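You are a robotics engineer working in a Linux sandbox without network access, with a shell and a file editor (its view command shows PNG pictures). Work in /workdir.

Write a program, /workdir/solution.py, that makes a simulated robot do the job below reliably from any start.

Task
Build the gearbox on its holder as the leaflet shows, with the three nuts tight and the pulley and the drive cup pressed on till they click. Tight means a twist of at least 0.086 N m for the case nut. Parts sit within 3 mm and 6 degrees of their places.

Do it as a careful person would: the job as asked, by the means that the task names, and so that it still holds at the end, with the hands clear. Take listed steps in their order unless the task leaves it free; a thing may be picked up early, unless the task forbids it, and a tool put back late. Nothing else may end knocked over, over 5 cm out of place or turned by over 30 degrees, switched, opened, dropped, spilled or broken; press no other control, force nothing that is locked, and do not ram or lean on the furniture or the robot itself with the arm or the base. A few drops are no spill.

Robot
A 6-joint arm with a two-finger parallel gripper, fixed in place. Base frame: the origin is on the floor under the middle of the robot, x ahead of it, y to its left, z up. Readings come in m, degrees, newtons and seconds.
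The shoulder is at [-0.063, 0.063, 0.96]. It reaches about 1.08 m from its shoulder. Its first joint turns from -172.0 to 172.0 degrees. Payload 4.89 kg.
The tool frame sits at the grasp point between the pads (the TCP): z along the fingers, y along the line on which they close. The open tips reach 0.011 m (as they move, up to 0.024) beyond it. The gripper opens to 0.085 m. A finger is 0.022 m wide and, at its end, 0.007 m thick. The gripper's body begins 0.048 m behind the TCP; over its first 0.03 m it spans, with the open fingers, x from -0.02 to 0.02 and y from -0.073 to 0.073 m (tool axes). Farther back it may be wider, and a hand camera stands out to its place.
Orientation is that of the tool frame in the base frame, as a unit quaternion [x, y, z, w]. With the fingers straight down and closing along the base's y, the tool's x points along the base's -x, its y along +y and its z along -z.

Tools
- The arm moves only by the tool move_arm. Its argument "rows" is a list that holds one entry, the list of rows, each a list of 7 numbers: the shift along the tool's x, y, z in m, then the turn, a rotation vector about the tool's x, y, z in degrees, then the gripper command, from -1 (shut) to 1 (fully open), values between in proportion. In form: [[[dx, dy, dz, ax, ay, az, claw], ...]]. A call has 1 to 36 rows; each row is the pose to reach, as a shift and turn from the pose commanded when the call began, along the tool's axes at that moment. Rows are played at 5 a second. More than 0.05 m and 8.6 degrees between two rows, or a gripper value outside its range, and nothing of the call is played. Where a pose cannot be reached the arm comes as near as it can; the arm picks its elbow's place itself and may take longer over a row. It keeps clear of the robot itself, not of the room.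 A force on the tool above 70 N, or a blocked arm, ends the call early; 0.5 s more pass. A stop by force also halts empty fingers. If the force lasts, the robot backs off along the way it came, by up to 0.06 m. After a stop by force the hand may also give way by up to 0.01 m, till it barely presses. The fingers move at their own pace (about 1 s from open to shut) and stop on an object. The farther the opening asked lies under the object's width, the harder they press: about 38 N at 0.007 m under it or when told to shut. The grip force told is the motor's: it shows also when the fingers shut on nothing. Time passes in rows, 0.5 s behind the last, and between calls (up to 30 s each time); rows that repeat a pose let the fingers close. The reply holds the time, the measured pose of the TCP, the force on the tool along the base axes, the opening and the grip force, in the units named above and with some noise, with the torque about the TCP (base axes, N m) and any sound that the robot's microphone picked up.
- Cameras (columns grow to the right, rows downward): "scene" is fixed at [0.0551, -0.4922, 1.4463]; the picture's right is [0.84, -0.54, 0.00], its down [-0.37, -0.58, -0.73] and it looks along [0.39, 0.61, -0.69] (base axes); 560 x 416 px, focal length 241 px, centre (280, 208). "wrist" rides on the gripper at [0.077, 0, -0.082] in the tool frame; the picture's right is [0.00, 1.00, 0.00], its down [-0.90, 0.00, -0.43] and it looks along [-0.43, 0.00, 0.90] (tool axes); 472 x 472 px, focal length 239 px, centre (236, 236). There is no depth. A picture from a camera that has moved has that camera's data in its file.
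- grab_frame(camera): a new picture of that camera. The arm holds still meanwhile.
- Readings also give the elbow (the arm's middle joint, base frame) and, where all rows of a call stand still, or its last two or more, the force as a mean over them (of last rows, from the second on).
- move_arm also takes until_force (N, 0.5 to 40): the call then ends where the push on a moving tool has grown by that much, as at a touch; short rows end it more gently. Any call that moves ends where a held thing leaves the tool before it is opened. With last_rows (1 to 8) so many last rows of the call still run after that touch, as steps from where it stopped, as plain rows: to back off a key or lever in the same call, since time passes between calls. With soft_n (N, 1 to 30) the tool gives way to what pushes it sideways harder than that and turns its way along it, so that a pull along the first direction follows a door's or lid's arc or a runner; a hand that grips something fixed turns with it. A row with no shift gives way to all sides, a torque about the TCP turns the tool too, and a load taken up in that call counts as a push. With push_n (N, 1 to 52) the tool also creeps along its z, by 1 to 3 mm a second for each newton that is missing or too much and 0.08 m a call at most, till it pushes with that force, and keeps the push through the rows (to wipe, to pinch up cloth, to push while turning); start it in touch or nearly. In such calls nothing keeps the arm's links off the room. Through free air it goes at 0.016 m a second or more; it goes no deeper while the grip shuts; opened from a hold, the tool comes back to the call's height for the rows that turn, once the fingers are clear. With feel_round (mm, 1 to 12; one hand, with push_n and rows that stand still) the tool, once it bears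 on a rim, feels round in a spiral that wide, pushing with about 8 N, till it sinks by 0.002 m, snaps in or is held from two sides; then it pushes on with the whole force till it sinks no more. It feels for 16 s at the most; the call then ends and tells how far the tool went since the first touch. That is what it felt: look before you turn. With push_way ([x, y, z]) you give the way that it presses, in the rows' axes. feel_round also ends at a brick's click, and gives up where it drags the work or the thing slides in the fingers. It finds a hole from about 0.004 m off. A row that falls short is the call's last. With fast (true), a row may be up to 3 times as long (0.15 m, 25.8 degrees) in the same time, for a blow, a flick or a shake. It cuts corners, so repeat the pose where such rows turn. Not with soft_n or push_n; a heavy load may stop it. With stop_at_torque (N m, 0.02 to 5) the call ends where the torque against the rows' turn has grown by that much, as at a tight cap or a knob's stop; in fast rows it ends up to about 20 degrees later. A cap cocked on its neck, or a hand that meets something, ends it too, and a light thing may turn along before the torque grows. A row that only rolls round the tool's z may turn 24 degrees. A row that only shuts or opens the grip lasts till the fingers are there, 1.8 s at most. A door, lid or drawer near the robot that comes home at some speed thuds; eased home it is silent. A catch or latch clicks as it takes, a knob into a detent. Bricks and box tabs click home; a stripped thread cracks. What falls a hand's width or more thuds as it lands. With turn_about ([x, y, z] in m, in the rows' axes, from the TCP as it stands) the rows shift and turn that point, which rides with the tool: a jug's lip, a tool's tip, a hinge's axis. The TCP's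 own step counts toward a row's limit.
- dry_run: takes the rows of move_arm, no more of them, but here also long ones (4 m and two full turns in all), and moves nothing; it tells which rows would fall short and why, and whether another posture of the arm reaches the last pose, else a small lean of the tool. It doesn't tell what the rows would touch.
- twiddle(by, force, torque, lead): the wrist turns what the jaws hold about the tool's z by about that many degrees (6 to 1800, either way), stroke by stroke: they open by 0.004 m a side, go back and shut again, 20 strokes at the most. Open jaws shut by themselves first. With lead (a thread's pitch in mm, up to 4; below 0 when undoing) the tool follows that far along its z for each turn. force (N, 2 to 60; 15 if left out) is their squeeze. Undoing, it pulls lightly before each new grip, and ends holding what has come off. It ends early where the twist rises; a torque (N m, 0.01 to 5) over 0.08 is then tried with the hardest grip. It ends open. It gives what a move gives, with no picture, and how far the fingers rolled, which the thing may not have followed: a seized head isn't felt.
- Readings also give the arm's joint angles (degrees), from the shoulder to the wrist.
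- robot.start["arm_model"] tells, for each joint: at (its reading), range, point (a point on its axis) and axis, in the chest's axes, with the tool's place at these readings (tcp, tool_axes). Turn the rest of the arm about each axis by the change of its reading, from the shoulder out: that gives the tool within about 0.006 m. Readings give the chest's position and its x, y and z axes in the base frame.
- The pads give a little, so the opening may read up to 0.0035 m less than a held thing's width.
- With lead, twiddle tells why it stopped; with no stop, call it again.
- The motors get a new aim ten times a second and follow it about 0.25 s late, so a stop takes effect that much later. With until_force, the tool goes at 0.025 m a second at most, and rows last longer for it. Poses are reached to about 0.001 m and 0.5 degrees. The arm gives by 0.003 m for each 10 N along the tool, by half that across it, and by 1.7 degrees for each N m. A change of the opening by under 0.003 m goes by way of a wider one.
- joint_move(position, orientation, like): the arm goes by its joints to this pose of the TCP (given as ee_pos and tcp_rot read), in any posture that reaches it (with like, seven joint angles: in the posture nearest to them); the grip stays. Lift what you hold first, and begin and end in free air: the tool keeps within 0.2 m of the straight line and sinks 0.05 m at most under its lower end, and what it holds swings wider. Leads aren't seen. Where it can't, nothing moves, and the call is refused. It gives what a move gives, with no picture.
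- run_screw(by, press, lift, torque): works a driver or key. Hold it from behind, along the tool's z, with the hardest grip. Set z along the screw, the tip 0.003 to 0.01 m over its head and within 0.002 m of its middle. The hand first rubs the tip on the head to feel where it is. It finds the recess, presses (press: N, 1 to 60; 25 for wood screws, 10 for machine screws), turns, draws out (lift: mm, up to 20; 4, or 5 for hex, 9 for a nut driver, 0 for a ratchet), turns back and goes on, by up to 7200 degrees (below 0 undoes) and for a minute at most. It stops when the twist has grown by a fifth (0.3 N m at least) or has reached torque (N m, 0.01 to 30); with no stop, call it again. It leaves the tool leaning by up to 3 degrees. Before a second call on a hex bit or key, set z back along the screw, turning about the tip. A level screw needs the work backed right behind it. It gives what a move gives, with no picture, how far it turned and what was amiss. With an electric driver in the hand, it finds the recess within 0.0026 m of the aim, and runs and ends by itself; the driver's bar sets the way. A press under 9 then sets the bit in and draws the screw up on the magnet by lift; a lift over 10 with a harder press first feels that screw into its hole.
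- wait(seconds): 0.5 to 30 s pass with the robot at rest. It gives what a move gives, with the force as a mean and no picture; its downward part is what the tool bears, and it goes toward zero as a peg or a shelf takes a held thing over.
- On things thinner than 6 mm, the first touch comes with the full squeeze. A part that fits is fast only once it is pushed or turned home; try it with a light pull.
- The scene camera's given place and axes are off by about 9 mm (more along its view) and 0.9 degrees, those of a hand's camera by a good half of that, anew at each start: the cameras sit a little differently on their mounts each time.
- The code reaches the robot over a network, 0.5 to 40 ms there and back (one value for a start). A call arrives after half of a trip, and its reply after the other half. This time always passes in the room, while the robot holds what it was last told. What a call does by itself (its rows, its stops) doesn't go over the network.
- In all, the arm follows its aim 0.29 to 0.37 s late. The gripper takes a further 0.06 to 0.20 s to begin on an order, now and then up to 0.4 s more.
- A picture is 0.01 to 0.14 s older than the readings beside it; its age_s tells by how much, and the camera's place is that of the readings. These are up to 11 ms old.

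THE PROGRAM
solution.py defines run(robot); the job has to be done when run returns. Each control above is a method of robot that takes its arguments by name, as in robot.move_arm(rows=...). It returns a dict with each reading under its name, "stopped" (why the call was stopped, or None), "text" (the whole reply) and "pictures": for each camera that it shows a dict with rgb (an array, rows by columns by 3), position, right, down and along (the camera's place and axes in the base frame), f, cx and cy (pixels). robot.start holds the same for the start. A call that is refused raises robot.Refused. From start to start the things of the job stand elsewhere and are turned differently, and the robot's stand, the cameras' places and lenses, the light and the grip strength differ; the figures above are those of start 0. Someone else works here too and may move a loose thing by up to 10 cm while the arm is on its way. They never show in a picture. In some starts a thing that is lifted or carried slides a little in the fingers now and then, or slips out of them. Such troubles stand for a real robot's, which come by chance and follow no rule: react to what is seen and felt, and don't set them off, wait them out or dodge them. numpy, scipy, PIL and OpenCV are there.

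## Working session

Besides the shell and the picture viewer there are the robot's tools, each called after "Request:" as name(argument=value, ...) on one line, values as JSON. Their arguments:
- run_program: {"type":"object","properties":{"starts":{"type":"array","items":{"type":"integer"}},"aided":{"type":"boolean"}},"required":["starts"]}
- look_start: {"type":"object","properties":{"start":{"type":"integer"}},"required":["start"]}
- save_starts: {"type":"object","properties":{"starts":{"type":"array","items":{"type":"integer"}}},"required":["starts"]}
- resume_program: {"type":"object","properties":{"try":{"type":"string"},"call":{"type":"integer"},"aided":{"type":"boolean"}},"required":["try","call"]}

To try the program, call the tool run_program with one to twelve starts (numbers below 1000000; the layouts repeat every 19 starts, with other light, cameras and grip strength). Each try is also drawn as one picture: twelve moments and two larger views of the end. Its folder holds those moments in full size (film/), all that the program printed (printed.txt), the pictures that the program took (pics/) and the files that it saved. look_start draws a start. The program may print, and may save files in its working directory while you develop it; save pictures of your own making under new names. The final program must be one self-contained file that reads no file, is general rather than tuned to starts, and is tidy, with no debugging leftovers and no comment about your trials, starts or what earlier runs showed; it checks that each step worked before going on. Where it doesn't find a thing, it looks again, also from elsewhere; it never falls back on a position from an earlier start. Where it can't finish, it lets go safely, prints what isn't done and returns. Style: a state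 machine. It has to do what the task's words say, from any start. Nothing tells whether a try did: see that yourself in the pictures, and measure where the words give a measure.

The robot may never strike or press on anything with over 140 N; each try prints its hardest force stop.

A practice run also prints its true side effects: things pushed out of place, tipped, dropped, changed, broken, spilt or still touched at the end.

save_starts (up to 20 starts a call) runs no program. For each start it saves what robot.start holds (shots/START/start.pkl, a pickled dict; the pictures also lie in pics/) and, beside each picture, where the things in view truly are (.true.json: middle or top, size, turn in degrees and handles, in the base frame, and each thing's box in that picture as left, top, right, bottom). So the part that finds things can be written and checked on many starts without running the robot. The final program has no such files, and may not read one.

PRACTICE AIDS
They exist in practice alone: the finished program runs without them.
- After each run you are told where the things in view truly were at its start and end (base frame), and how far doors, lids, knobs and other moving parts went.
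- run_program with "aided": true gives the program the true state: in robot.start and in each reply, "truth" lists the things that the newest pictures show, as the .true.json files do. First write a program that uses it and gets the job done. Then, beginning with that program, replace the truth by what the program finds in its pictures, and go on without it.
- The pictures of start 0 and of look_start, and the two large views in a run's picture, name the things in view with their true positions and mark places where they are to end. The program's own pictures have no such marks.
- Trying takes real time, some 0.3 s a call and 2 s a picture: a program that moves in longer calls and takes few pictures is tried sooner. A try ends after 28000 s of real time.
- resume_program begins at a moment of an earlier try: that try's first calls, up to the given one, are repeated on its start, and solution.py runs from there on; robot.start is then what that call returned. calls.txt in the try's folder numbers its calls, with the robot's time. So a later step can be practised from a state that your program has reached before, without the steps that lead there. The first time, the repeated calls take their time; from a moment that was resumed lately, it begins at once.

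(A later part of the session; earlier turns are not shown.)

```bash
cd /workdir; cat src/c_vision.py src/d_bench.py src/e_arm.py
```

```text
# ---------------------------------------------------------------- pictures

def sample(image, pixels, smooth=cv2.INTER_LINEAR):
    """The image's values at an array of (column, row) places."""
    flat = np.ascontiguousarray(pixels, np.float32).reshape(-1, 2)
    padded = np.vstack([flat, np.zeros((-len(flat) % 512, 2), np.float32)]).reshape(-1, 512, 2)
    values = cv2.remap(image, padded, None, smooth, borderMode=cv2.BORDER_REPLICATE)
    return values.reshape(-1, *image.shape[2:])[:len(flat)].reshape(*pixels.shape[:-1], *image.shape[2:])


class View:
    """A picture with its camera's pose. The hand camera's is reckoned from the TCP, through the mount."""

    def __init__(self, picture, mount=np.eye(4), tool=None, gap=85):
        self.rgb = np.asarray(picture['rgb'], np.float32)
        self.focal = picture['f']
        self.centre = np.array([picture['cx'], picture['cy']]) - 0.5
        axes = np.stack([picture['right'], picture['down'], picture['along']], axis=1)
        self.nominal = shift(*(np.multiply(picture['position'], 1000) if tool is None else tool[:3, 3]))
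        self.nominal[:3, :3] = Rotation.from_matrix(axes).as_matrix()
        self.tool, self.hand = tool, gripper_shape(round(gap))
        self.remount(mount)

    @cached_property
    def slopes(self):
        smooth = cv2.GaussianBlur(self.rgb, (0, 0), 0.6)
        level = 40 + cv2.GaussianBlur(self.rgb.mean(2), (0, 0), 4)[..., None]
        return [cv2.Sobel(smooth, -1, dx, 1 - dx, ksize=3, scale=1 / 8) / level for dx in (1, 0)]

    @cached_property
    def ridges(self):
        """Above 0 on thin bright lines, below 0 on thin dark ones."""
        red = np.log(cv2.GaussianBlur(self.rgb[..., 0], (0, 0), 0.7) + 8)
        return red - cv2.GaussianBlur(red, (0, 0), 3)

    def remount(self, mount):
        self.camera = self.nominal @ mount
        self.eye = self.camera[:3, 3]

    def project(self, points):
        local = (points - self.eye) @ self.camera[:3, :3]
        return local[..., :2] / np.maximum(local[..., 2:], 1.0) * self.focal + self.centre

    def on_plane(self, pixels, z):
        """Where the rays through these pixels meet a level plane."""
        flat = (np.asarray(pixels, float) - self.centre) / self.focal
        rays = np.concatenate([flat, np.ones_like(flat[..., :1])], -1) @ self.camera[:3, :3].T
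        return self.eye + rays * (z - self.eye[2]) / np.minimum(rays[..., 2:], -1e-3)

    def shows(self, points, margin=1.0):
        """Whether each point is in the picture and not behind the hand."""
        pixels = self.project(points)
        inside = np.all((pixels > 3) & (pixels < np.array(self.rgb.shape[1::-1]) - 4), axis=-1)
        inside &= (points - self.eye) @ self.camera[:3, 2] > 20
        if self.tool is not None:
            back = inverse(self.tool)
            inside &= ~self.hand.hides(apply(back, points), apply(back, self.eye), margin)
        return inside

    def strokes(self, points, tangents):
        """Pixels of edge points, and the pixel steps for a third of a gear tooth along the edges."""
        pixels = self.project(points)
        return pixels, self.project(points + 0.78 * tangents) - pixels

    def edge_strength(self, pixels, strokes, smooth=cv2.INTER_LINEAR):
        """Colour slope across and along such edges, evened out over one tooth."""
        gx, gy = (sum(sample(slope, pixels + k * strokes, smooth) for k in (-1, 0, 1)) / 3 for slope in self.slopes)
        tx, ty = np.split(unit(strokes), 2, axis=-1)
        return np.linalg.norm(gx * ty - gy * tx, axis=-1), np.linalg.norm(gx * tx + gy * ty, axis=-1)

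    def support(self, pixels, strokes):
        """From 0 to 1: how clearly the picture has such an edge at each place."""
        across, along = self.edge_strength(pixels, strokes)
        return np.maximum(across - along, 0) / (across + 0.06)

    def visible_edges(self, shape, pose, others=()):
        points, tangents = shape.edges(apply(inverse(pose), self.eye))
        points, tangents = apply(pose, points), tangents @ pose[:3, :3].T
        seen = self.shows(points)
        for other in others:
            back = inverse(other.pose)
            seen &= ~other.kind.shape.hides(apply(back, points), apply(back, self.eye), -0.2)
        return points[seen], tangents[seen]


def across_strokes(strokes):
    return unit(strokes)[..., ::-1] * [1, -1]


def peak_offsets(profiles, steps):
    """Place and height of each profile's highest peak, nearer ones preferred."""
    peaks = np.zeros(profiles.shape, bool)
    peaks[:, 1:-1] = (profiles[:, 1:-1] >= profiles[:, :-2]) & (profiles[:, 1:-1] > profiles[:, 2:])
    best = np.argmax(profiles * peaks * np.exp(-0.7 * (steps / steps[-1]) ** 2), axis=1).clip(1, len(steps) - 2)
    rows = np.arange(len(profiles))
    before, at, after = (profiles[rows, best + k] for k in (-1, 0, 1))
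    finer = 0.5 * (before - after) / np.minimum(before - 2 * at + after, -1e-9)
    return steps[best] + finer.clip(-1, 1) * (steps[1] - steps[0]), at * peaks[rows, best]


def robust_step(rows, offsets, weights, stiffness, moved, reach):
    """Solves rows @ step = offsets, heedless of outliers, with springs that draw moved + step to zero."""
    step = np.zeros(len(moved))
    for width in (reach, reach / 2, max(reach / 4, 0.5), max(reach / 6, 0.5)):
        weighted = rows.T * weights / (1 + ((rows @ step - offsets) / width) ** 2)
        step = np.linalg.solve(weighted @ rows + stiffness, weighted @ offsets - stiffness @ moved)
    return step


def edge_score(shape, pose, views, others=()):
    """Mean support that the pictures give to the shape's edges at this pose."""
    supports = [view.support(*view.strokes(*edges)) for view in views
                for edges in [view.visible_edges(shape, pose, others)] if len(edges[0])]
    return float(np.concatenate(supports).mean()) if sum(map(len, supports)) > 15 else 0.0


def search_shifts(shape, pose, views, shifts, others=()):
    """The best of the poses that these shifts give, and its score."""
    total, count = np.zeros(len(shifts)), 0
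    for view in views:
        points, tangents = view.visible_edges(shape, pose, others)
        every = max(1, len(points) // 120)
        points, tangents = points[::every], tangents[::every]
        if len(points):
            strokes = view.strokes(points, tangents)[1]
            total += view.support(view.project(points + shifts[:, None]), strokes).sum(1)
            count += len(points)
    best = int(total.argmax())
    return shift(*shifts[best]) @ pose, total[best] / max(count, 15)


def level_shifts(reach, step):
    line = np.arange(-np.floor(reach / step), np.floor(reach / step) + 1) * step
    return np.array([[x, y, 0.0] for x in line for y in line if np.hypot(x, y) <= reach])


def fit_pose(shape, pose, views, spread, others=(), axes=np.eye(3), reaches=(2.5, 2.0, 1.5, 1.5)):
    """Draws the shape's edges onto those in the pictures.

    spread gives how far the given pose may be off: three shifts and three
    turns about the shape's middle, along the given axes.
    """
    stiffness = np.diag(1 / np.square(np.r_[spread[:3], np.radians(spread[3:])]))
    moved = np.zeros(6)
    for reach in reaches:
        steps = np.arange(-reach, reach + 0.01, 0.25)
        middle = apply(pose, shape.middle)
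        rows, offsets, weights = [np.zeros((0, 6))], [np.zeros(0)], [np.zeros(0)]
        for view in views:
            points, tangents = view.visible_edges(shape, pose, others)
            if len(points) == 0:
                continue
            pixels, strokes = view.strokes(points, tangents)
            normals = across_strokes(strokes)
            across, along = view.edge_strength(pixels[:, None] + steps[:, None] * normals[:, None],
                                               strokes[:, None], cv2.INTER_CUBIC)
            offset, height = peak_offsets(across, steps)
            rates = np.stack([((view.project(points + 0.1 * a) - pixels) * normals).sum(1) / 0.1 for a in axes.T], 1)
            rows.append(np.c_[rates, np.cross((points - middle) @ axes, rates)])
            offsets.append(offset)
            weights.append(np.maximum(height - along.mean(1), 0) / (height + 0.05))
        rows, offsets, weights = np.vstack(rows), np.concatenate(offsets), np.concatenate(weights)
        step = robust_step(rows, offsets, weights, stiffness, moved, reach)
        moved += step
        pose = shift(*(middle + axes @ step[:3])) @ turn(*np.degrees(axes @ step[3:])) @ shift(*-middle) @ pose
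    return pose


# ---------------------------------------------------------------- the bench

def surface_colours(rgb):
    """How much each pixel looks like green mat, blue mat and wood, from 0 to 1."""
    r, g, b = np.moveaxis(rgb + 8, -1, 0)
    signs = (g - np.maximum(r, b)) / g - 0.03, (b - np.maximum(r * 1.15, g)) / b, (np.minimum(r, g * 1.1) - b) / r - 0.14
    return np.clip(np.stack(signs, -1) / 0.08, 0, 1).astype(np.float32)


def within(area, x, y, margin=0.0):
    x0, x1, y0, y1 = area
    return (x > x0 - margin) & (x < x1 + margin) & (y > y0 - margin) & (y < y1 + margin)


def bench_pattern(x, y):
    """What speaks for (+) and against (-) the bench at these places, for each surface colour."""
    holder, rack = within(HOLDER_AREA, x, y), within(RACK_AREA, x, y)
    green = within(GREEN_MAT, x, y) & ~holder & ~rack
    blue = within(BLUE_MAT, x, y)
    wood = within(TABLE, x, y) & (y < GREEN_MAT[3]) & ~green & ~blue & ~holder
    near = within(GREEN_MAT, x, y, 120)
    layers = 1.0 * green - 1.0 * (near & ~green), 0.3 * blue - 0.3 * (wood | green), 0.2 * wood - 0.5 * (green | blue)
    return np.stack(layers, -1).astype(np.float32)


def level_grid(pose, half_x, half_y, step):
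    """Points of a grid in the pose's xy plane, as an array of rows along its x."""
    x, y = np.meshgrid(*(np.arange(-(half // step), half // step + 1) * step for half in (half_x, half_y)))
    return apply(pose, np.stack([x, y, np.zeros_like(x)], -1))


def match_bench(views, around, reach, turns, step):
    """The holder's pose at which the bench's colours fit the pictures best, and the share that fits."""
    extent = 640
    points = level_grid(around, reach + extent, reach + extent, step)
    seen, count = np.zeros(points.shape, np.float32), np.zeros(points.shape[:2] + (1,), np.float32)
    for view in views:
        shown = view.shows(points)[..., None]
        seen += shown * sample(surface_colours(view.rgb), view.project(points - HOLDER_HEIGHT * UP))
        count += shown
    seen /= np.maximum(count, 1)
    results = []
    for angle in turns:
        x, y, _ = np.moveaxis(level_grid(turn(z=-angle), extent, extent, step), -1, 0)
        pattern = bench_pattern(x, y)
        scores = cv2.matchTemplate(seen, pattern, cv2.TM_CCORR) / pattern.clip(0).sum()
        row, column = np.unravel_index(scores.argmax(), scores.shape)
        place = (np.array([column, row]) - (len(scores) - 1) / 2) * step
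        results.append((around @ shift(*place) @ turn(z=angle), float(scores.max())))
    return max(results, key=lambda result: result[1])


def holder_rim(view, holder):
    """The holder's upper rim, where it is seen against the mat: a step in greenness."""
    points, tangents = trace(HOLDER_OUTLINE, 0, 4)
    outward = np.cross(tangents, UP)
    kept = ((apply(inverse(holder), view.eye) - points) * outward).sum(1) < 3
    green = cv2.GaussianBlur(np.log((view.rgb[..., 1] + 8) / (view.rgb[..., 0] + 8)), (0, 0), 0.8)
    return points[kept], outward[kept], lambda pixels: np.gradient(sample(green, pixels), axis=1) / 0.004


def scribed_line(view, holder):
    """The case's outline, drawn on the holder."""
    points, tangents = trace(SCRIBED_OUTLINE + [CASE_ON_HOLDER, 0], 0, 3)
    return points, np.cross(tangents, UP), lambda pixels: sample(view.ridges, pixels, cv2.INTER_CUBIC) / -0.015


def mat_grid(view, holder):
    """The mat's white lines, between their crossings."""
    x, y = (a.ravel() for a in np.meshgrid(np.arange(-260, 261, 20.0), np.arange(-80, 161, 20.0)))
    points = np.c_[np.r_[x, x + 10], np.r_[y + 10, y], np.full(2 * len(x), -HOLDER_HEIGHT)]
    across = np.repeat(np.eye(3)[:2], len(x), axis=0)
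    kept = ~within(HOLDER_AREA, *points.T[:2], 12) & ~within(RACK_AREA, *points.T[:2], 20)
    kept &= np.linalg.norm(apply(holder, points) - view.eye, axis=1) < 300
    return points[kept], across[kept], lambda pixels: sample(view.ridges, pixels, cv2.INTER_CUBIC) / 0.03


def sight_marks(view, holder, marks, reach):
    """Finds marks near where they are expected: their points, the pixel direction across each, and how far off it is."""
    points, across, response = marks(view, holder)
    shown = view.shows(apply(holder, points), 6)
    points, across = points[shown], across[shown]
    if not len(points):
        return points, np.zeros((0, 2)), np.zeros(0)
    pixels, strokes = view.strokes(apply(holder, points), np.cross(across, UP) @ holder[:3, :3].T)
    normals = across_strokes(strokes)
    normals *= np.sign(((view.project(apply(holder, points + across)) - pixels) * normals).sum(1, keepdims=True))
    steps = np.arange(-reach, reach + 0.01, 0.25)
    probes = pixels[:, None] + steps[:, None] * normals[:, None]
    offsets, heights = peak_offsets(sum(response(probes + k * strokes[:, None]) for k in (-1.5, 0, 1.5)) / 3, steps)
    found = heights > 1
    return points[found], normals[found], offsets[found]


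def calibrate(sightings, mount, holder, reaches, turn_spread):
    """Adjusts the hand camera's mount and the holder's pose to (view, marks) pairs."""
    stiffness = np.diag(1 / np.square([20, 20, 20, *[turn_spread] * 3, 20, 20, 5]))
    moved = np.zeros(9)

    def changed(step):
        return mount @ shift(*step[:3]) @ turn(*step[3:6]), holder @ shift(*step[6:8]) @ turn(z=step[8])

    def across(view, points, normals, step):
        new_mount, new_holder = changed(step)
        view.remount(new_mount)
        return (view.project(apply(new_holder, points)) * normals).sum(1)

    for reach in reaches:
        rows, offsets = [], []
        for view, marks in sightings:
            view.remount(mount)
            points, normals, offset = sight_marks(view, holder, marks, reach)
            here = across(view, points, normals, np.zeros(9))
            rows.append(np.stack([across(view, points, normals, step) - here for step in 0.01 * np.eye(9)], 1) / 0.01)
            offsets.append(offset)
        step = robust_step(np.vstack(rows), np.concatenate(offsets), 1.0, stiffness, moved, reach)
        moved += step
        mount, holder = changed(step)
    for view, _ in sightings:
        view.remount(mount)
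    return mount, holder


def share_in_place(views, holder, marks):
    """The share of the marks that the pictures show within a pixel of their places."""
    found = sum((np.abs(sight_marks(view, holder, marks, 2)[2]) < 1).sum() for view in views)
    return found / max(1, sum(view.shows(apply(holder, marks(view, holder)[0]), 6).sum() for view in views))


# ---------------------------------------------------------------- the arm

TOOL_DOWN = turn(y=180)


class Slipped(Exception):
    """The held part has left the fingers."""


class Arm:
    """Moves the tool to absolute poses and keeps the latest readings."""

    def __init__(self, robot):
        self.robot = robot
        self.reading = robot.start
        self.aim = self.pose
        self.gap = 85.0
        model = robot.start['arm_model']
        points, axes = 1000 * np.array(model['point']), np.array(model['axis'])
        self.base = points[0] + 1000 * np.array(robot.start['chest position'])
        in_plane = lambda v: np.linalg.norm(v - (v @ axes[1]) * axes[1])
        tcp, tool_z = 1000 * np.array(model['tcp']), np.array(model['tool_axes'])[2]
        self.hand_length = float((tcp - points[5]) @ tool_z)
        wrist = tcp - self.hand_length * tool_z
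        self.sideways = float((wrist - points[0]) @ axes[1])
        self.wrist_link = in_plane(wrist - points[4])
        self.full_reach = in_plane(points[3] - points[1]) + in_plane(points[4] - points[3])

    @property
    def pose(self):
        pose = shift(*np.multiply(self.reading['ee_pos'], 1000))
        pose[:3, :3] = Rotation.from_quat(self.reading['tcp_rot']).as_matrix()
        return pose

    @property
    def width(self):
        return 1000 * self.reading['gripper_width']

    @property
    def force(self):
        return np.array(self.reading['force'])

    def facing(self, point):
        """Heading of the arm's plane when the wrist is over this point."""
        reach = max(distance_across(point, self.base), self.sideways + 1)
        return heading(point - self.base) - float(np.degrees(np.arcsin(self.sideways / reach)))

    def pointing(self, point, spin=0.0, pitch=0.0):
        """The tool at a point. At spin 0 the camera is on the robot's side; pitch lowers the camera."""
        return shift(*point) @ turn(z=self.facing(point) + spin) @ turn(y=-pitch) @ TOOL_DOWN

    def attitude(self, pose):
        """The tool's lean (x, y) and spin, measured from the arm's plane."""
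        local = turn(z=-self.facing(pose[:3, 3])) @ pose @ TOOL_DOWN
        lean = tilt_toward(local[:3, 2])
        return np.r_[rotation_vector(lean)[:2], heading((inverse(lean) @ local)[:3, 0])]

    def reaches(self, pose, spare=6.0):
        wrist = pose[:3, 3] - self.hand_length * pose[:3, 2]
        across = turn(z=self.facing(wrist))[:3, 1]
        link = unit(np.cross(pose[:3, 2], across))
        stretch = np.linalg.norm(wrist - self.wrist_link * link - self.sideways * across - self.base)
        roll = angle_between(-pose[:3, 0], link)
        return 190 < stretch < self.full_reach - spare and roll < 168

    def take(self, reading):
        """Notes a reply; after a stop or a shortfall the arm's aim is where it is."""
        self.reading = reading
        off = inverse(self.aim) @ self.pose
        if reading['stopped'] or np.linalg.norm(off[:3, 3]) > 2.5 or np.linalg.norm(rotation_vector(off)) > 1.5:
            self.aim = self.pose
        return reading

    def play(self, poses, **options):
        """Plays one row for each pose; true if the call ran to its end."""
        while poses:
            back = inverse(self.aim)
            rows = []
            for pose in poses[:36]:
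                step = back @ pose
                vector = rotation_vector(step)
                if rows and np.linalg.norm(vector) > 160:
                    break
                rows.append([*map(float, step[:3, 3] / 1000), *map(float, vector), self.gap / 42.5 - 1])
            self.aim, poses = poses[len(rows) - 1], poses[len(rows):]
            if self.take(self.robot.move_arm(rows=[rows], **options))['stopped']:
                return False
        return True

    @staticmethod
    def divide(path, pace):
        """Poses along path(0..1), close enough to each other to be rows."""
        probes = [path(share) for share in np.linspace(0, 1, 9)]
        steps = [inverse(a) @ b for a, b in zip(probes, probes[1:])]
        count = 8 * max(max(np.linalg.norm(s[:3, 3]) / pace, np.linalg.norm(rotation_vector(s)) / 7.5) for s in steps)
        count = max(1, int(np.ceil(count - 0.01)))
        return [path(k / count) for k in range(1, count + 1)]

    def line(self, start, end, pace=40.0):
        move, vector = end[:3, 3] - start[:3, 3], rotation_vector(inverse(start) @ end)
        return self.divide(lambda share: shift(*(share * move)) @ start @ turn(*(share * vector)), pace)

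    def crossing(self, start, end):
        """The way between two poses, as a function of 0..1, that keeps the wrist within its range."""
        a, b = (np.r_[pose[:3, 3], self.attitude(pose)] for pose in (start, end))

        def path(share):
            *point, lean_x, lean_y, spin = a + share * (b - a)
            return shift(*point) @ turn(z=self.facing(np.array(point))) @ turn(lean_x, lean_y) @ turn(z=spin) @ TOOL_DOWN
        return path

    def move(self, *poses, pace=40.0, **options):
        """Goes through the poses in straight lines."""
        stops = [self.aim, *poses]
        return self.play([p for a, b in zip(stops, stops[1:]) for p in self.line(a, b, pace)], **options)

    def settle(self, pose, within=0.3):
        """Trims the aim till the tool is measured on the pose's vertical."""
        for _ in range(6):
            error = pose[:3, 3] - self.pose[:3, 3]
            if np.hypot(*error[:2]) < within and abs(error[2]) < 2 * within:
                break
            self.play([shift(*(0.7 * error)) @ self.aim])

    def grip(self, gap):
        self.gap = float(np.clip(gap, 0, 85))
        self.play([self.aim] * 2)

    def wait(self, seconds=0.5):
        self.reading = self.robot.wait(seconds=seconds)
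```

```bash
cd /workdir; for f in dev/lib.py dev/collect.py dev/t_cal.py dev/proto.py dev/main1.py dev/main2.py dev/main3.py dev/main4.py dev/settle.py; do echo "#### $f"; cat $f; done
```

```text
#### dev/lib.py
import sys,pickle,time,json,glob;sys.path.insert(0,'/workdir/dev')
exec(''.join(open(f).read() for f in sorted(glob.glob('/workdir/src/[a-y]_*.py'))))
from mont import montage
np.set_printoptions(suppress=True,precision=2,linewidth=200)
def start(s): return pickle.load(open(f'/workdir/shots/{s}/start.pkl','rb'))
def truth(s):
    T={}
    for c in('scene','wrist'):
        for t in json.load(open(f'/workdir/shots/{s}/pics/000_{c}.true.json'))['things']: T[(t['name'],tuple(t['centre']))]=t
    return list(T.values())
def draw(view,shape,pose,others=(),size=260,dots=True):
    pts,_=view.visible_edges(shape,pose,others); c=view.project(apply(pose,shape.middle)); h=shape.radius*1.25*view.focal/((apply(pose,shape.middle)-view.eye)@view.camera[:3,2])
    k=size/(2*h); M=np.array([[k,0,size/2-k*c[0]],[0,k,size/2-k*c[1]]])
    im=cv2.warpAffine(view.rgb,M,(size,size),flags=cv2.INTER_CUBIC).clip(0,255); im=(255*(im/255)**.7).astype(np.uint8)
    for q in (view.project(pts)*k+M[:,2] if len(pts) and dots else []): cv2.circle(im,(int(round(q[0])),int(round(q[1]))),1,(0,255,255),-1)
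    return im
#### dev/collect.py

import pickle
def run(robot):
    arm=Arm(robot); log=[]
    pic=robot.start['pictures']['wrist']; v=View(pic,tool=arm.pose)
    mount=shift(*apply(inverse(v.nominal),np.multiply(pic['position'],1000)))
    lens=apply(inverse(arm.pose),np.multiply(pic['position'],1000))
    def look(tag):
        o=robot.grab_frame(camera='wrist'); log.append(dict(tag=tag,pic=o['pictures']['wrist'],tool=arm.pose,gap=arm.width,truth=o.get('truth')))
        return View(o['pictures']['wrist'],mount,arm.pose,arm.width)
    def go(p):
        r=arm.divide(arm.crossing(arm.aim,p),45); arm.play(r+[p])
        e=np.linalg.norm(arm.pose[:3,3]-p[:3,3])
        if e>2 or arm.reading['stopped']: print('short',e,arm.reading['stopped'])
    def viewpoint(target,dist,spin=0,ray=10):
        for pitch in range(0,50,5):
            T=arm.pointing(target,spin,pitch)@shift(*-(lens+dist*turn(y=-ray)[:3,2]))
            c=apply(inverse(B)@T,hand_shape(85).corners)
            clear=(c[:,2]>75).all() and (c[:,2]+8>(c[:,1]-227)*1.38+35).all()
            if arm.reaches(T,15) and clear: return T
    V=[View(robot.start['pictures']['scene'])]
    B,sc=match_bench(V,shift(0,0,750),1100,np.arange(0,360,4),20)
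    B,sc=match_bench(V,B,50,np.arange(-4,4.1,1),8)
    go(viewpoint(B[:3,3],330)); v=look('overview')
    B,sc=match_bench([v],B,48,np.arange(-4,4.1,1),4); print(B[:3,3],heading(B[:3,0]),sc)
    for spin,d in((-70,170),(-145,190),(0,170),(145,190),(70,170)):
        go(viewpoint(B[:3,3],d,spin)); look('cal')
    for i,y in enumerate((-230,-85,60,205)):
        for x in (-290,-95,95,290)[::(-1)**i]:
            T=viewpoint(apply(B,[x,y,-8]),230)
            if T is None: T=viewpoint(apply(B,[x,y,-8]),330)
            if T is None: print('none',x,y); continue
            go(T); look('survey')
    pickle.dump(dict(log=log,B=B,mount=mount,start={k:v for k,v in robot.start.items()}),open('log.pkl','wb'))
#### dev/t_cal.py
exec(open('/workdir/dev/lib.py').read())
import os
for d in sys.argv[1:]:
    D=pickle.load(open(d+'/log.pkl','rb')); t=time.time()
    V=[View(l['pic'],D['mount'],l['tool'],l['gap']) for l in D['log']]; C=[v for v,l in zip(V,D['log']) if l['tag']=='cal']
    m,h=calibrate([(v,holder_rim) for v in C],D['mount'],D['B'],(28,14,6,3),.02)
    def show(): print('  ',m[:3,3],rotation_vector(m),h[:3,3],round(heading(h[:3,0]),2),np.array([share_in_place(C,h,k) for k in(holder_rim,scribed_line,mat_grid)]),round(time.time()-t,1))
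    print(d); show()
    m,h=calibrate([(v,k) for v in C for k in(scribed_line,mat_grid)],m,h,(5,3,2),.2); show()
    m,h=calibrate([(v,scribed_line) for v in C]+[(v,mat_grid) for v in V],m,h,(4,2,1.5),.5); show()
    pickle.dump((m,h),open(d+'/cal.pkl','wb'))
    m2,h2=calibrate([(v,scribed_line) for v in C],m,h,(2,1.5),.0002); print('   scribed only',(inverse(m)@m2)[:3,3],(inverse(h)@h2)[:3,3],rotation_vector(inverse(h)@h2))
#### dev/proto.py

import pickle
MOUNT=shift(-2.77,-2.29,-8.30)@turn(*np.degrees([-4.79e-3,3.27e-3,-2.45e-3]))
HOLDER_POSE=shift(582.85,310.15,750)@turn(z=-89.95)
CASE=HOLDER_POSE@shift(CASE_ON_HOLDER)
def say(*a): print(*[np.round(x,2) if isinstance(x,(np.ndarray,float)) else x for x in a])
class Proto:
    def __init__(s,robot):
        s.robot=robot; robot.start.update(MODEL0) if 'arm_model' not in robot.start else 0; s.arm=Arm(robot); s.log=[]; s.arm.gap=round(s.arm.width)
    def look(s,tag=''):
        o=s.robot.grab_frame(camera='wrist'); s.truth=o.get('truth'); p=o['pictures']['wrist']; p['position']=np.add(p['position'],[.00065,.00065,0])
        s.log.append(dict(tag=tag,pic=o['pictures']['wrist'],tool=s.arm.pose,gap=s.arm.width,truth=s.truth))
        return View(o['pictures']['wrist'],MOUNT,s.arm.pose,s.arm.width)
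    def report(s,tag):
        r=s.arm.reading; say('   ',tag,'t',r['time'],s.arm.pose[:3,3],'F',r['force'],'T',r['ft_torque'],'w',s.arm.width,'gf',r['grasp_force'],'|',r['stopped'],'|',[l for l in r['text'].split('\n')[7:] if not l.startswith(('chest','elbow','joint','stopped'))])
    def travel(s,pose,z=850):
        a=s.arm; up=a.aim.copy(); up[2,3]=max(z,up[2,3]); over=pose.copy(); over[2,3]=max(z,pose[2,3])
        a.play(a.line(a.aim,up)+a.arc(up,over)+a.line(over,pose))
    def pick(s,kind,pose,yaw):
        a=s.arm; tip=tip_depth(kind.width)
        def grasp(pose):
            g=apply(pose,[kind.grip_x,0,kind.grip_z+tip])
            return shift(*g)@turn(z=yaw if kind.is_round else heading(pose[:3,0])+yaw)@TOOL_DOWN
        a.gap=min(85,kind.width+14)
        G=grasp(pose); h=kind.shape.corners[:,2].max()-kind.grip_z+8
        V=[]
        top=G@shift(-60,0,-max(h,45)); 
        if not a.reaches(top): top=G@shift(0,0,-max(h,45)-30)
        s.travel(top); V.append(s.look(kind.name+' top'))
        a.move(G@shift(0,0,-max(h,45)),G@shift(0,0,-h)); V.append(s.look(kind.name+' pre'))
        pose,sc=search_shifts(kind.shape,pose,V,level_shifts(4,.6))
        pose=fit_pose(kind.shape,pose,V,[5,5,.3,.1,.1,.1] if kind.is_round else [5,5,2,3,3,3])
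        say(kind.name,'at',pose[:3,3],edge_score(kind.shape,pose,V))
        G=grasp(pose); a.move(G@shift(0,0,-h),G,pace=15); a.settle(G,.4)
        a.grip(0); s.report('gripped')
        s.held=inverse(a.pose)@pose; s.kind=kind
        s.held[1,3]=0
        a.move(G@shift(0,0,-10),pace=5)
    def inhand(s):
        v=s.look(s.kind.name+' held'); T=s.arm.pose
        for spread in ([2,.3,2,.5,3,.5 if s.kind.is_round else 3],[2,.3,.2,.3,.3,.3 if s.kind.is_round else 3]):
            p=fit_pose(s.kind.shape,T@s.held,[v],spread,axes=T[:3,:3]); h=inverse(T)@p
            say('    in hand',s.held[:3,3],'->',h[:3,3],rotation_vector(h@inverse(s.held)),edge_score(s.kind.shape,p,[v]))
        s.held=h; s.log[-1]['held']=h
    def tool_for(s,seat,yaw):
        if not s.kind.is_round: return seat@inverse(s.held)
        T=shift(*seat[:3,3])@turn(z=heading(CASE[:3,0])+yaw)@TOOL_DOWN
        return T@shift(*-s.held[:3,3])
    def insert(s,seat,yaw,entry,force=5):
        a=s.arm
        s.travel(shift(z=entry+12)@s.tool_for(seat,yaw),880); s.inhand()
        T=s.tool_for(seat,yaw)
        a.move(shift(z=entry+1.5)@T,pace=6); a.settle(shift(z=entry+1.5)@T); say('    error',a.pose[:3,3]-T[:3,3])
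        a.move(shift(z=-4)@T,pace=1.5,until_force=force); s.report('down'); say('    error',a.pose[:3,3]-T[:3,3])
        if a.pose[2,3]-T[2,3]>entry-1.2:
            a.play([a.aim]*3,push_n=10,feel_round=2.5); s.report('feel'); say('    error',a.pose[:3,3]-T[:3,3])
        return T
    def release(s,seat,extra=5):
        a=s.arm; a.grip(s.kind.width+extra); s.report('open')
        a.move(shift(z=5)@a.aim,pace=3); a.move(shift(z=45)@a.aim,shift(z=45)@a.aim@shift(-40))
        v=s.look(s.kind.name+' placed')
        p=fit_pose(s.kind.shape,seat,[v],[2,2,2,2,2,2]); say('    placed',(inverse(seat)@p)[:3,3],rotation_vector(inverse(seat)@p),edge_score(s.kind.shape,p,[v]),[(t['centre'],t['tilt']) for t in s.truth or [] if distance_across(np.multiply(t['centre'],1000),apply(seat,s.kind.shape.middle))<6])
    def save(s): pickle.dump(s.log,open('log.pkl','wb'))
#### dev/main1.py
def run(robot):
    s=Proto(robot)
    try:
        s.pick(LOWER_CASE,shift(518.7,579.2,742)@turn(z=-7.1),0); s.insert(CASE,0,9); s.release(CASE)
        for kind,p,u in [(LARGE_BEARING,(418.6,306.4,740),0),(SMALL_BEARING,(586,497.8,742),33),(SMALL_BEARING,(665,289,742),56)]:
            s.pick(kind,shift(*p),20); seat=CASE@shift(u,0,6); s.insert(seat,0,3); s.release(seat)
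        for kind,p,u in [(IDLER,(611,199,742),33),(TOP_SHAFT,(700,329,742),56),(DIFFERENTIAL,(726.5,532,742),0)]:
            s.pick(kind,shift(*p),20); seat=CASE@shift(u,0,6.3); s.insert(seat,0,6.5); s.release(seat)
        s.pick(UPPER_CASE,shift(483.3,68.7,742.5)@turn(z=156.8)@turn(y=2),180); seat=CASE@shift(0,0,9); s.insert(seat,0,43); s.release(seat)
    finally:
        s.save()
#### dev/main2.py
def run(robot):
    s=Proto(robot); a=s.arm
    try:
        for kind,p,u,e in [(LARGE_CARRIER,(503.6,327.1,742),0,26),(SMALL_CARRIER,(485,188.6,742),33,12),(SMALL_CARRIER,(585.6,32.6,742),56,26)]:
            s.pick(kind,shift(*p),20); seat=CASE@shift(u,0,26.5); s.insert(seat,0,e); s.release(seat)
        s.pick(NUT,shift(580,447.4,742),20); seat=CASE@shift(82,0,40)
        T=s.tool_for(seat,0); s.travel(shift(z=14)@T,880); s.inhand(); T=s.tool_for(seat,0)
        a.move(shift(z=2.5)@T,pace=6); a.settle(shift(z=2.5)@T); say('    error',a.pose[:3,3]-T[:3,3])
        a.move(shift(z=-9)@T,pace=1.5,until_force=4); s.report('down'); say('    error',a.pose[:3,3]-T[:3,3])
        s.look('nut on')
        for by in (360,720,1800):
            r=robot.twiddle(by=by,force=15,torque=0.11,lead=0.7); a.reading=r; a.aim=a.pose; print(r['text'])
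            s.look('twiddled'); print([t for t in s.truth if 'nut' in t['name']])
    finally:
        s.save()
#### dev/main3.py
def run(robot):
    s=Proto(robot); a=s.arm; a.gap=0
    T=a.pose; 
    def torque(n=4):
        v=[]
        for _ in range(n):
            a.wait(0.5); v.append(a.reading['ft_torque'][2])
        return np.mean(v)
    def roll(to,step=22.5,**o):
        now=heading((inverse(T)@a.aim)[:3,0]); n=int(np.ceil(abs(to-now)/step-.01))
        base=a.aim.copy()
        return a.play([base@turn(z=(to-now)*k/n) for k in range(1,n+1)],**o)
    def nut():
        s.look('nut'); return [(t['centre'],t['yaw'],t['foot_top_z'],t['tilt']) for t in s.truth if ('nut' in t['name'] and t['centre'][2]>.77) or 'lower' in t['name']]
    try:
        print(a.reading['text']); print(nut())
        roll(45); s.report('first'); print(nut())
        for k in range(40):
            a.grip(20.6); roll(-45); a.grip(12.3); gf=a.reading['grasp_force']
            ok=roll(45,stop_at_torque=0.06); s.report('stroke %d'%k)
            if k%3==0 or not ok: print(nut())
            if not ok: break
        print('torque',torque())
        a.grip(20.6); print('open torque',torque()); roll(-45); a.grip(0); print('torque',torque())
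        for ang in np.arange(-42,46,3):
            roll(ang); print(ang,round(heading((inverse(T)@a.pose)[:3,0]),1),round(torque(2),3),a.reading['force'],[l for l in a.reading['text'].split('\n') if 'sound' in l or 'crack' in l], nut() if ang%15==0 else '')
    finally:
        s.save()
#### dev/main4.py
def run(robot):
    s=Proto(robot); a=s.arm; a.gap=0
    def nut():
        s.look('nut'); return [(t['name'][:5],t['centre'],t['yaw'],t['tilt']) for t in s.truth if ('nut' in t['name'] and t['centre'][2]>.77) or 'lower' in t['name']]
    def rows(T,steps,**o):
        back=inverse(a.aim); R=[]
        for ang,dz,gap in steps:
            P=T@shift(z=dz)@turn(z=ang); st=back@P
            R.append([*map(float,st[:3,3]/1000),*map(float,rotation_vector(st)),gap/42.5-1])
        a.aim=P; a.gap=gap
        return not a.take(robot.move_arm(rows=[R],**o))['stopped']
    def now(T): return heading((inverse(T)@a.aim)[:3,0])
    def sweep(a0,a1,gap,step=22.5,dz=0):
        n=max(1,int(np.ceil(abs(a1-a0)/step-.01))); return [(a0+(a1-a0)*k/n,dz,gap) for k in range(1,n+1)]
    def rundown(T,half,count):
        for k in range(count):
            st=[(now(T),0,20.6)]+sweep(now(T),-half,20.6)+[(-half,0,12.3)]+sweep(-half,half,12.3)
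            st+=[(half,0,20.6)]+sweep(half,-half,20.6)+[(-half,0,12.3)]+sweep(-half,half,12.3)
            ok=rows(T,st,stop_at_torque=0.06); s.report('strokes %d'%k)
            if k%4==0 or not ok: print(now(T),nut())
            if not ok: break
    def regrip(T,half,dz):
        rows(T,[(now(T),0,20.6)]+sweep(now(T),-half,20.6,8)+[(-half,dz,20.6),(-half,dz,20.6),(-half,dz,0),(-half,dz,0)])
    try:
        T=a.pose
        rundown(T,45,15)
        for tq in (.06,.08,.10,.12,.15,.2,.25,.3,.4):
            regrip(T,45,2.5); before=nut()[-1][2]
            ok=rows(T,sweep(-45,45,0,5,2.5),stop_at_torque=tq); s.report('tq %.2f'%tq); print('  rolled',round(now(T)+45),'nut',before,nut())
        a.grip(21); a.move(shift(z=40)@a.aim)
        for kind,p,u,gz in [(PULLEY,(591.8,109.6,742),56,2.5),(DRIVE_CUP,(695.4,84.1,742),0,13)]:
            kind.grip_z=gz
            s.pick(kind,shift(*p),20); seat=CASE@shift(u,0,38.5)
            s.travel(shift(z=28)@s.tool_for(seat,0),880); s.inhand(); T=s.tool_for(seat,0)
            a.move(shift(z=15)@T,pace=6); a.settle(shift(z=15)@T); say('    error',a.pose[:3,3]-T[:3,3])
            for f in (4,10,20):
                a.move(shift(z=-8)@T,pace=1.5,until_force=f); s.report('down %d'%f); say('    error',a.pose[:3,3]-T[:3,3])
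                s.look('down'); print([t for t in s.truth if t['name']==kind.name])
            s.release(seat)
            P=shift(*apply(seat,[0,0,kind.shape.corners[:,2].max()+24]))@turn(z=heading(CASE[:3,0]))@TOOL_DOWN
            a.gap=8 if kind is PULLEY else 0; a.move(shift(z=20)@P,pace=15)
            for f in (10,20,30,40):
                a.move(shift(z=-14)@P,pace=1.5,until_force=f); s.report('press %d'%f); say('    error',a.pose[:3,3]-P[:3,3])
                s.look('down'); print([t for t in s.truth if t['name']==kind.name])
            a.move(shift(z=40)@P); s.look('done')
    finally:
        s.save()
#### dev/settle.py

def run(robot):
    arm=Arm(robot); np.set_printoptions(suppress=True,precision=1,linewidth=300)
    arm.take=lambda r:(setattr(arm,'reading',r),r)[1]
    V=[View(robot.start['pictures']['scene'])]
    B,sc=match_bench(V,shift(0,0,750),1100,np.arange(0,360,6),20)
    err=lambda: arm.pose[:3,3]-T[:3,3]
    for mode in ('hold1','hold5','ease','trim'):
      print(mode)
      for k,(p,spin) in enumerate([((0,0,200),0),((-200,-100,150),0),((200,50,120),60),((-100,0,120),-70)]):
        T=arm.pointing(apply(B,p),spin); path=arm.crossing(arm.aim,T)
        r=arm.divide(path,45)
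        if mode=='ease':
            n=len(r); r=r[:-1]+[path(1-f/n) for f in(.45,.18,.06,.02)]+[T]
        arm.play(r+[T]); out=[err()]
        for i in range(5):
            if mode=='trim': arm.play([shift(*(-.7*err()))@arm.aim])
            else: arm.play([T]*(5 if mode=='hold5' else 1))
            out+=[err()]
        print(*out)
```

View /workdir/start0/pics/000_scene.png

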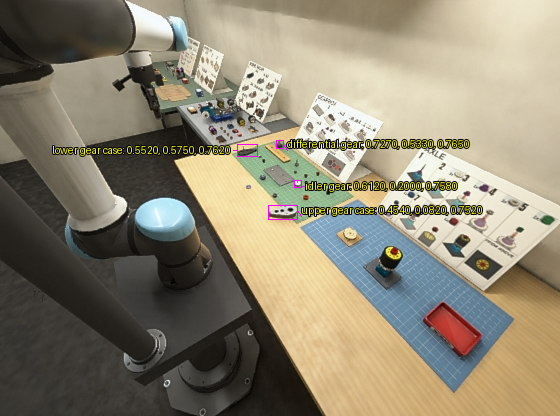

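```bash
cd /workdir; cat runs/*/printed.txt | grep -o "'[^']*'" | sed 's/[0-9.-]\+/N/g' | sort | uniq -c | sort -rn | head -40; echo; cat runs/*/printed.txt | grep -o "| [^|]* |" | sed 's/[0-9.-]\+/N/g' | sort | uniq -c | sort -rn | head -20; ls runs/013_start11 runs/011_start0; python3 -c "
import pickle
D=pickle.load(open('runs/011_start0/log.pkl','rb'))
print(D['start'].keys()); print(D['start']['text']); print(D['log'][3]['truth'])
"
```

```text
     29 'grasp_force: N'
     23 'yaw'
     23 'tilt'
     23 'size'
     23 'name'
     23 'foot_top_z'
     23 'centre'
     13 'lower'
     13 'case '
      9 'case nut'
      7 'drive cup'
      7 'belt pulley'
      2 'the tool went since the first touch: [N, N, N]'
      2 's line, as far along as the tool got | ['
      1 'truth'
      1 'text'
      1 'taken'
      1 'stopped'
      1 'pictures'

     70 | None |
     22 | stopped in row N: the force on the tool changed by as much as was asked; the commanded pose now lies on the row's line, as far along as the tool got |
      8 | stopped in row N: the torque grew by the amount asked; the commanded pose is now the measured one |
      2 | stopped in row N: it sank and bears again, or is held from two sides; the commanded pose is now the measured one |
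runs/011_start0:
cal.pkl
calls.txt
film
film.png
log.pkl
pics
printed.txt
solution.py

runs/013_start11:
calls.txt
film
film.png
pics
printed.txt
solution.py
dict_keys(['stopped', 'text', 'time', 'ee_pos', 'tcp_rot', 'force', 'ft_torque', 'gripper_width', 'grasp_force', 'joint angles', 'elbow', 'chest position', 'chest axes', 'truth', 'pictures', 'arm_model'])
time: 0.0
ee_pos: [0.1652, 0.4981, 1.0667]
tcp_rot: [0.0, 1.0, 0.0, 0.0]
force: [0.4, -0.1, -0.6]
ft_torque: [-0.02, -0.01, -0.02]
gripper_width: 0.085
grasp_force: 0.1
joint angles: [62.8, 0.9, 0.0, 100.3, 101.2, 90.0, 62.8]
elbow: [0.0571, 0.0092, 1.3867]
chest position: [0.0001, -0.0001, 0.9601]
chest axes: [[1.0, 0.0, 0.0], [0.0, 1.0, 0.0], [0.0, 0.0, 1.0]]
[{'name': 'lower gear case', 'centre': [0.552, 0.575, 0.762], 'size': [0.112, 0.054, 0.041], 'yaw': -7.0, 'tilt': 0, 'foot_top_z': [0.742, 0.783]}, {'name': 'upper gear case', 'centre': [0.454, 0.082, 0.752], 'size': [0.112, 0.054, 0.022], 'yaw': 157.0, 'tilt': 2, 'foot_top_z': [0.74, 0.765]}, {'name': 'differential gear', 'centre': [0.727, 0.533, 0.765], 'size': [0.038, 0.038, 0.045], 'yaw': 99.0, 'tilt': 0, 'foot_top_z': [0.742, 0.787]}, {'name': 'large bearing carrier', 'centre': [0.504, 0.327, 0.748], 'size': [0.029, 0.029, 0.012], 'yaw': -11.0, 'tilt': 0, 'foot_top_z': [0.742, 0.754]}, {'name': 'small ball bearing', 'centre': [0.587, 0.498, 0.745], 'size': [0.016, 0.016, 0.007], 'yaw': -140.0, 'tilt': 0, 'foot_top_z': [0.742, 0.749]}, {'name': 'idler gear', 'centre': [0.612, 0.2, 0.758], 'size': [0.026, 0.026, 0.031], 'yaw': -97.0, 'tilt': 0, 'foot_top_z': [0.742, 0.773]}, {'name': 'small ball bearing', 'centre': [0.665, 0.289, 0.745], 'size': [0.016, 0.016, 0.007], 'yaw': -96.0, 'tilt': 0, 'foot_top_z': [0.742, 0.749]}, {'name': 'top shaft', 'centre':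 [0.701, 0.329, 0.765], 'size': [0.018, 0.018, 0.045], 'yaw': 70.0, 'tilt': 0, 'foot_top_z': [0.742, 0.787]}, {'name': 'case nut', 'centre': [0.685, 0.232, 0.75], 'size': [0.016, 0.016, 0.015], 'yaw': 16.0, 'tilt': 0, 'foot_top_z': [0.742, 0.757]}, {'name': 'case nut', 'centre': [0.58, 0.447, 0.75], 'size': [0.016, 0.016, 0.015], 'yaw': 145.0, 'tilt': 0, 'foot_top_z': [0.742, 0.757]}, {'name': 'case nut', 'centre': [0.745, 0.216, 0.75], 'size': [0.016, 0.016, 0.015], 'yaw': 55.0, 'tilt': 0, 'foot_top_z': [0.742, 0.757]}, {'name': 'leaflet', 'centre': [0.896, 0.303, 0.873], 'size': [0.42, 0.193, 0.265], 'yaw': -90.0, 'tilt': 0, 'foot_top_z': [0.74, 1.005]}]
```

```bash
cd /workdir; cat dev/mont.py; cat > /tmp/v.py <<'E'
exec(open('/workdir/dev/lib.py').read())
D=pickle.load(open('runs/011_start13/log.pkl','rb'))
ims=[np.asarray(l['pic']['rgb']) for l in D['log']]
print(len(ims))
rows=[np.hstack(ims[i:i+4]) for i in (6,10,14,18)]
cv2.imwrite('/tmp/m.png',np.vstack(rows)[...,::-1])
E
python3 /tmp/v.py; cat runs/011_start13/calls.txt | tail -5; du -sh runs/011_start13/*
```

```text
import pickle,sys,numpy as np,cv2
from PIL import Image
def montage(ims,out,cols=2,scale=2,rot=True,labels=None):
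    ims=[cv2.resize(np.ascontiguousarray(i[::-1,::-1] if rot else i),None,fx=scale,fy=scale,interpolation=cv2.INTER_CUBIC) for i in ims]
    h=max(i.shape[0] for i in ims);w=max(i.shape[1] for i in ims)
    rows=(len(ims)+cols-1)//cols
    M=np.zeros((h*rows,w*cols,3),np.uint8)
    for k,i in enumerate(ims):
        if i.ndim==2: i=np.dstack([i]*3)
        i=i.copy()
        if labels: cv2.putText(i,str(labels[k]),(4,16),cv2.FONT_HERSHEY_SIMPLEX,0.5,(255,255,0),1)
        M[h*(k//cols):h*(k//cols)+i.shape[0],w*(k%cols):w*(k%cols)+i.shape[1]]=i
    Image.fromarray(M).save(out)
22
40 54.5 s grab_frame
41 56.4 s move_arm
42 56.4 s grab_frame
43 58.1 s move_arm
44 58.1 s grab_frame
4.0K	runs/011_start13/cal.pkl
4.0K	runs/011_start13/calls.txt
3.1M	runs/011_start13/film
1.4M	runs/011_start13/film.png
16M	runs/011_start13/log.pkl
7.1M	runs/011_start13/pics
4.0K	runs/011_start13/printed.txt
32K	runs/011_start13/solution.py
```

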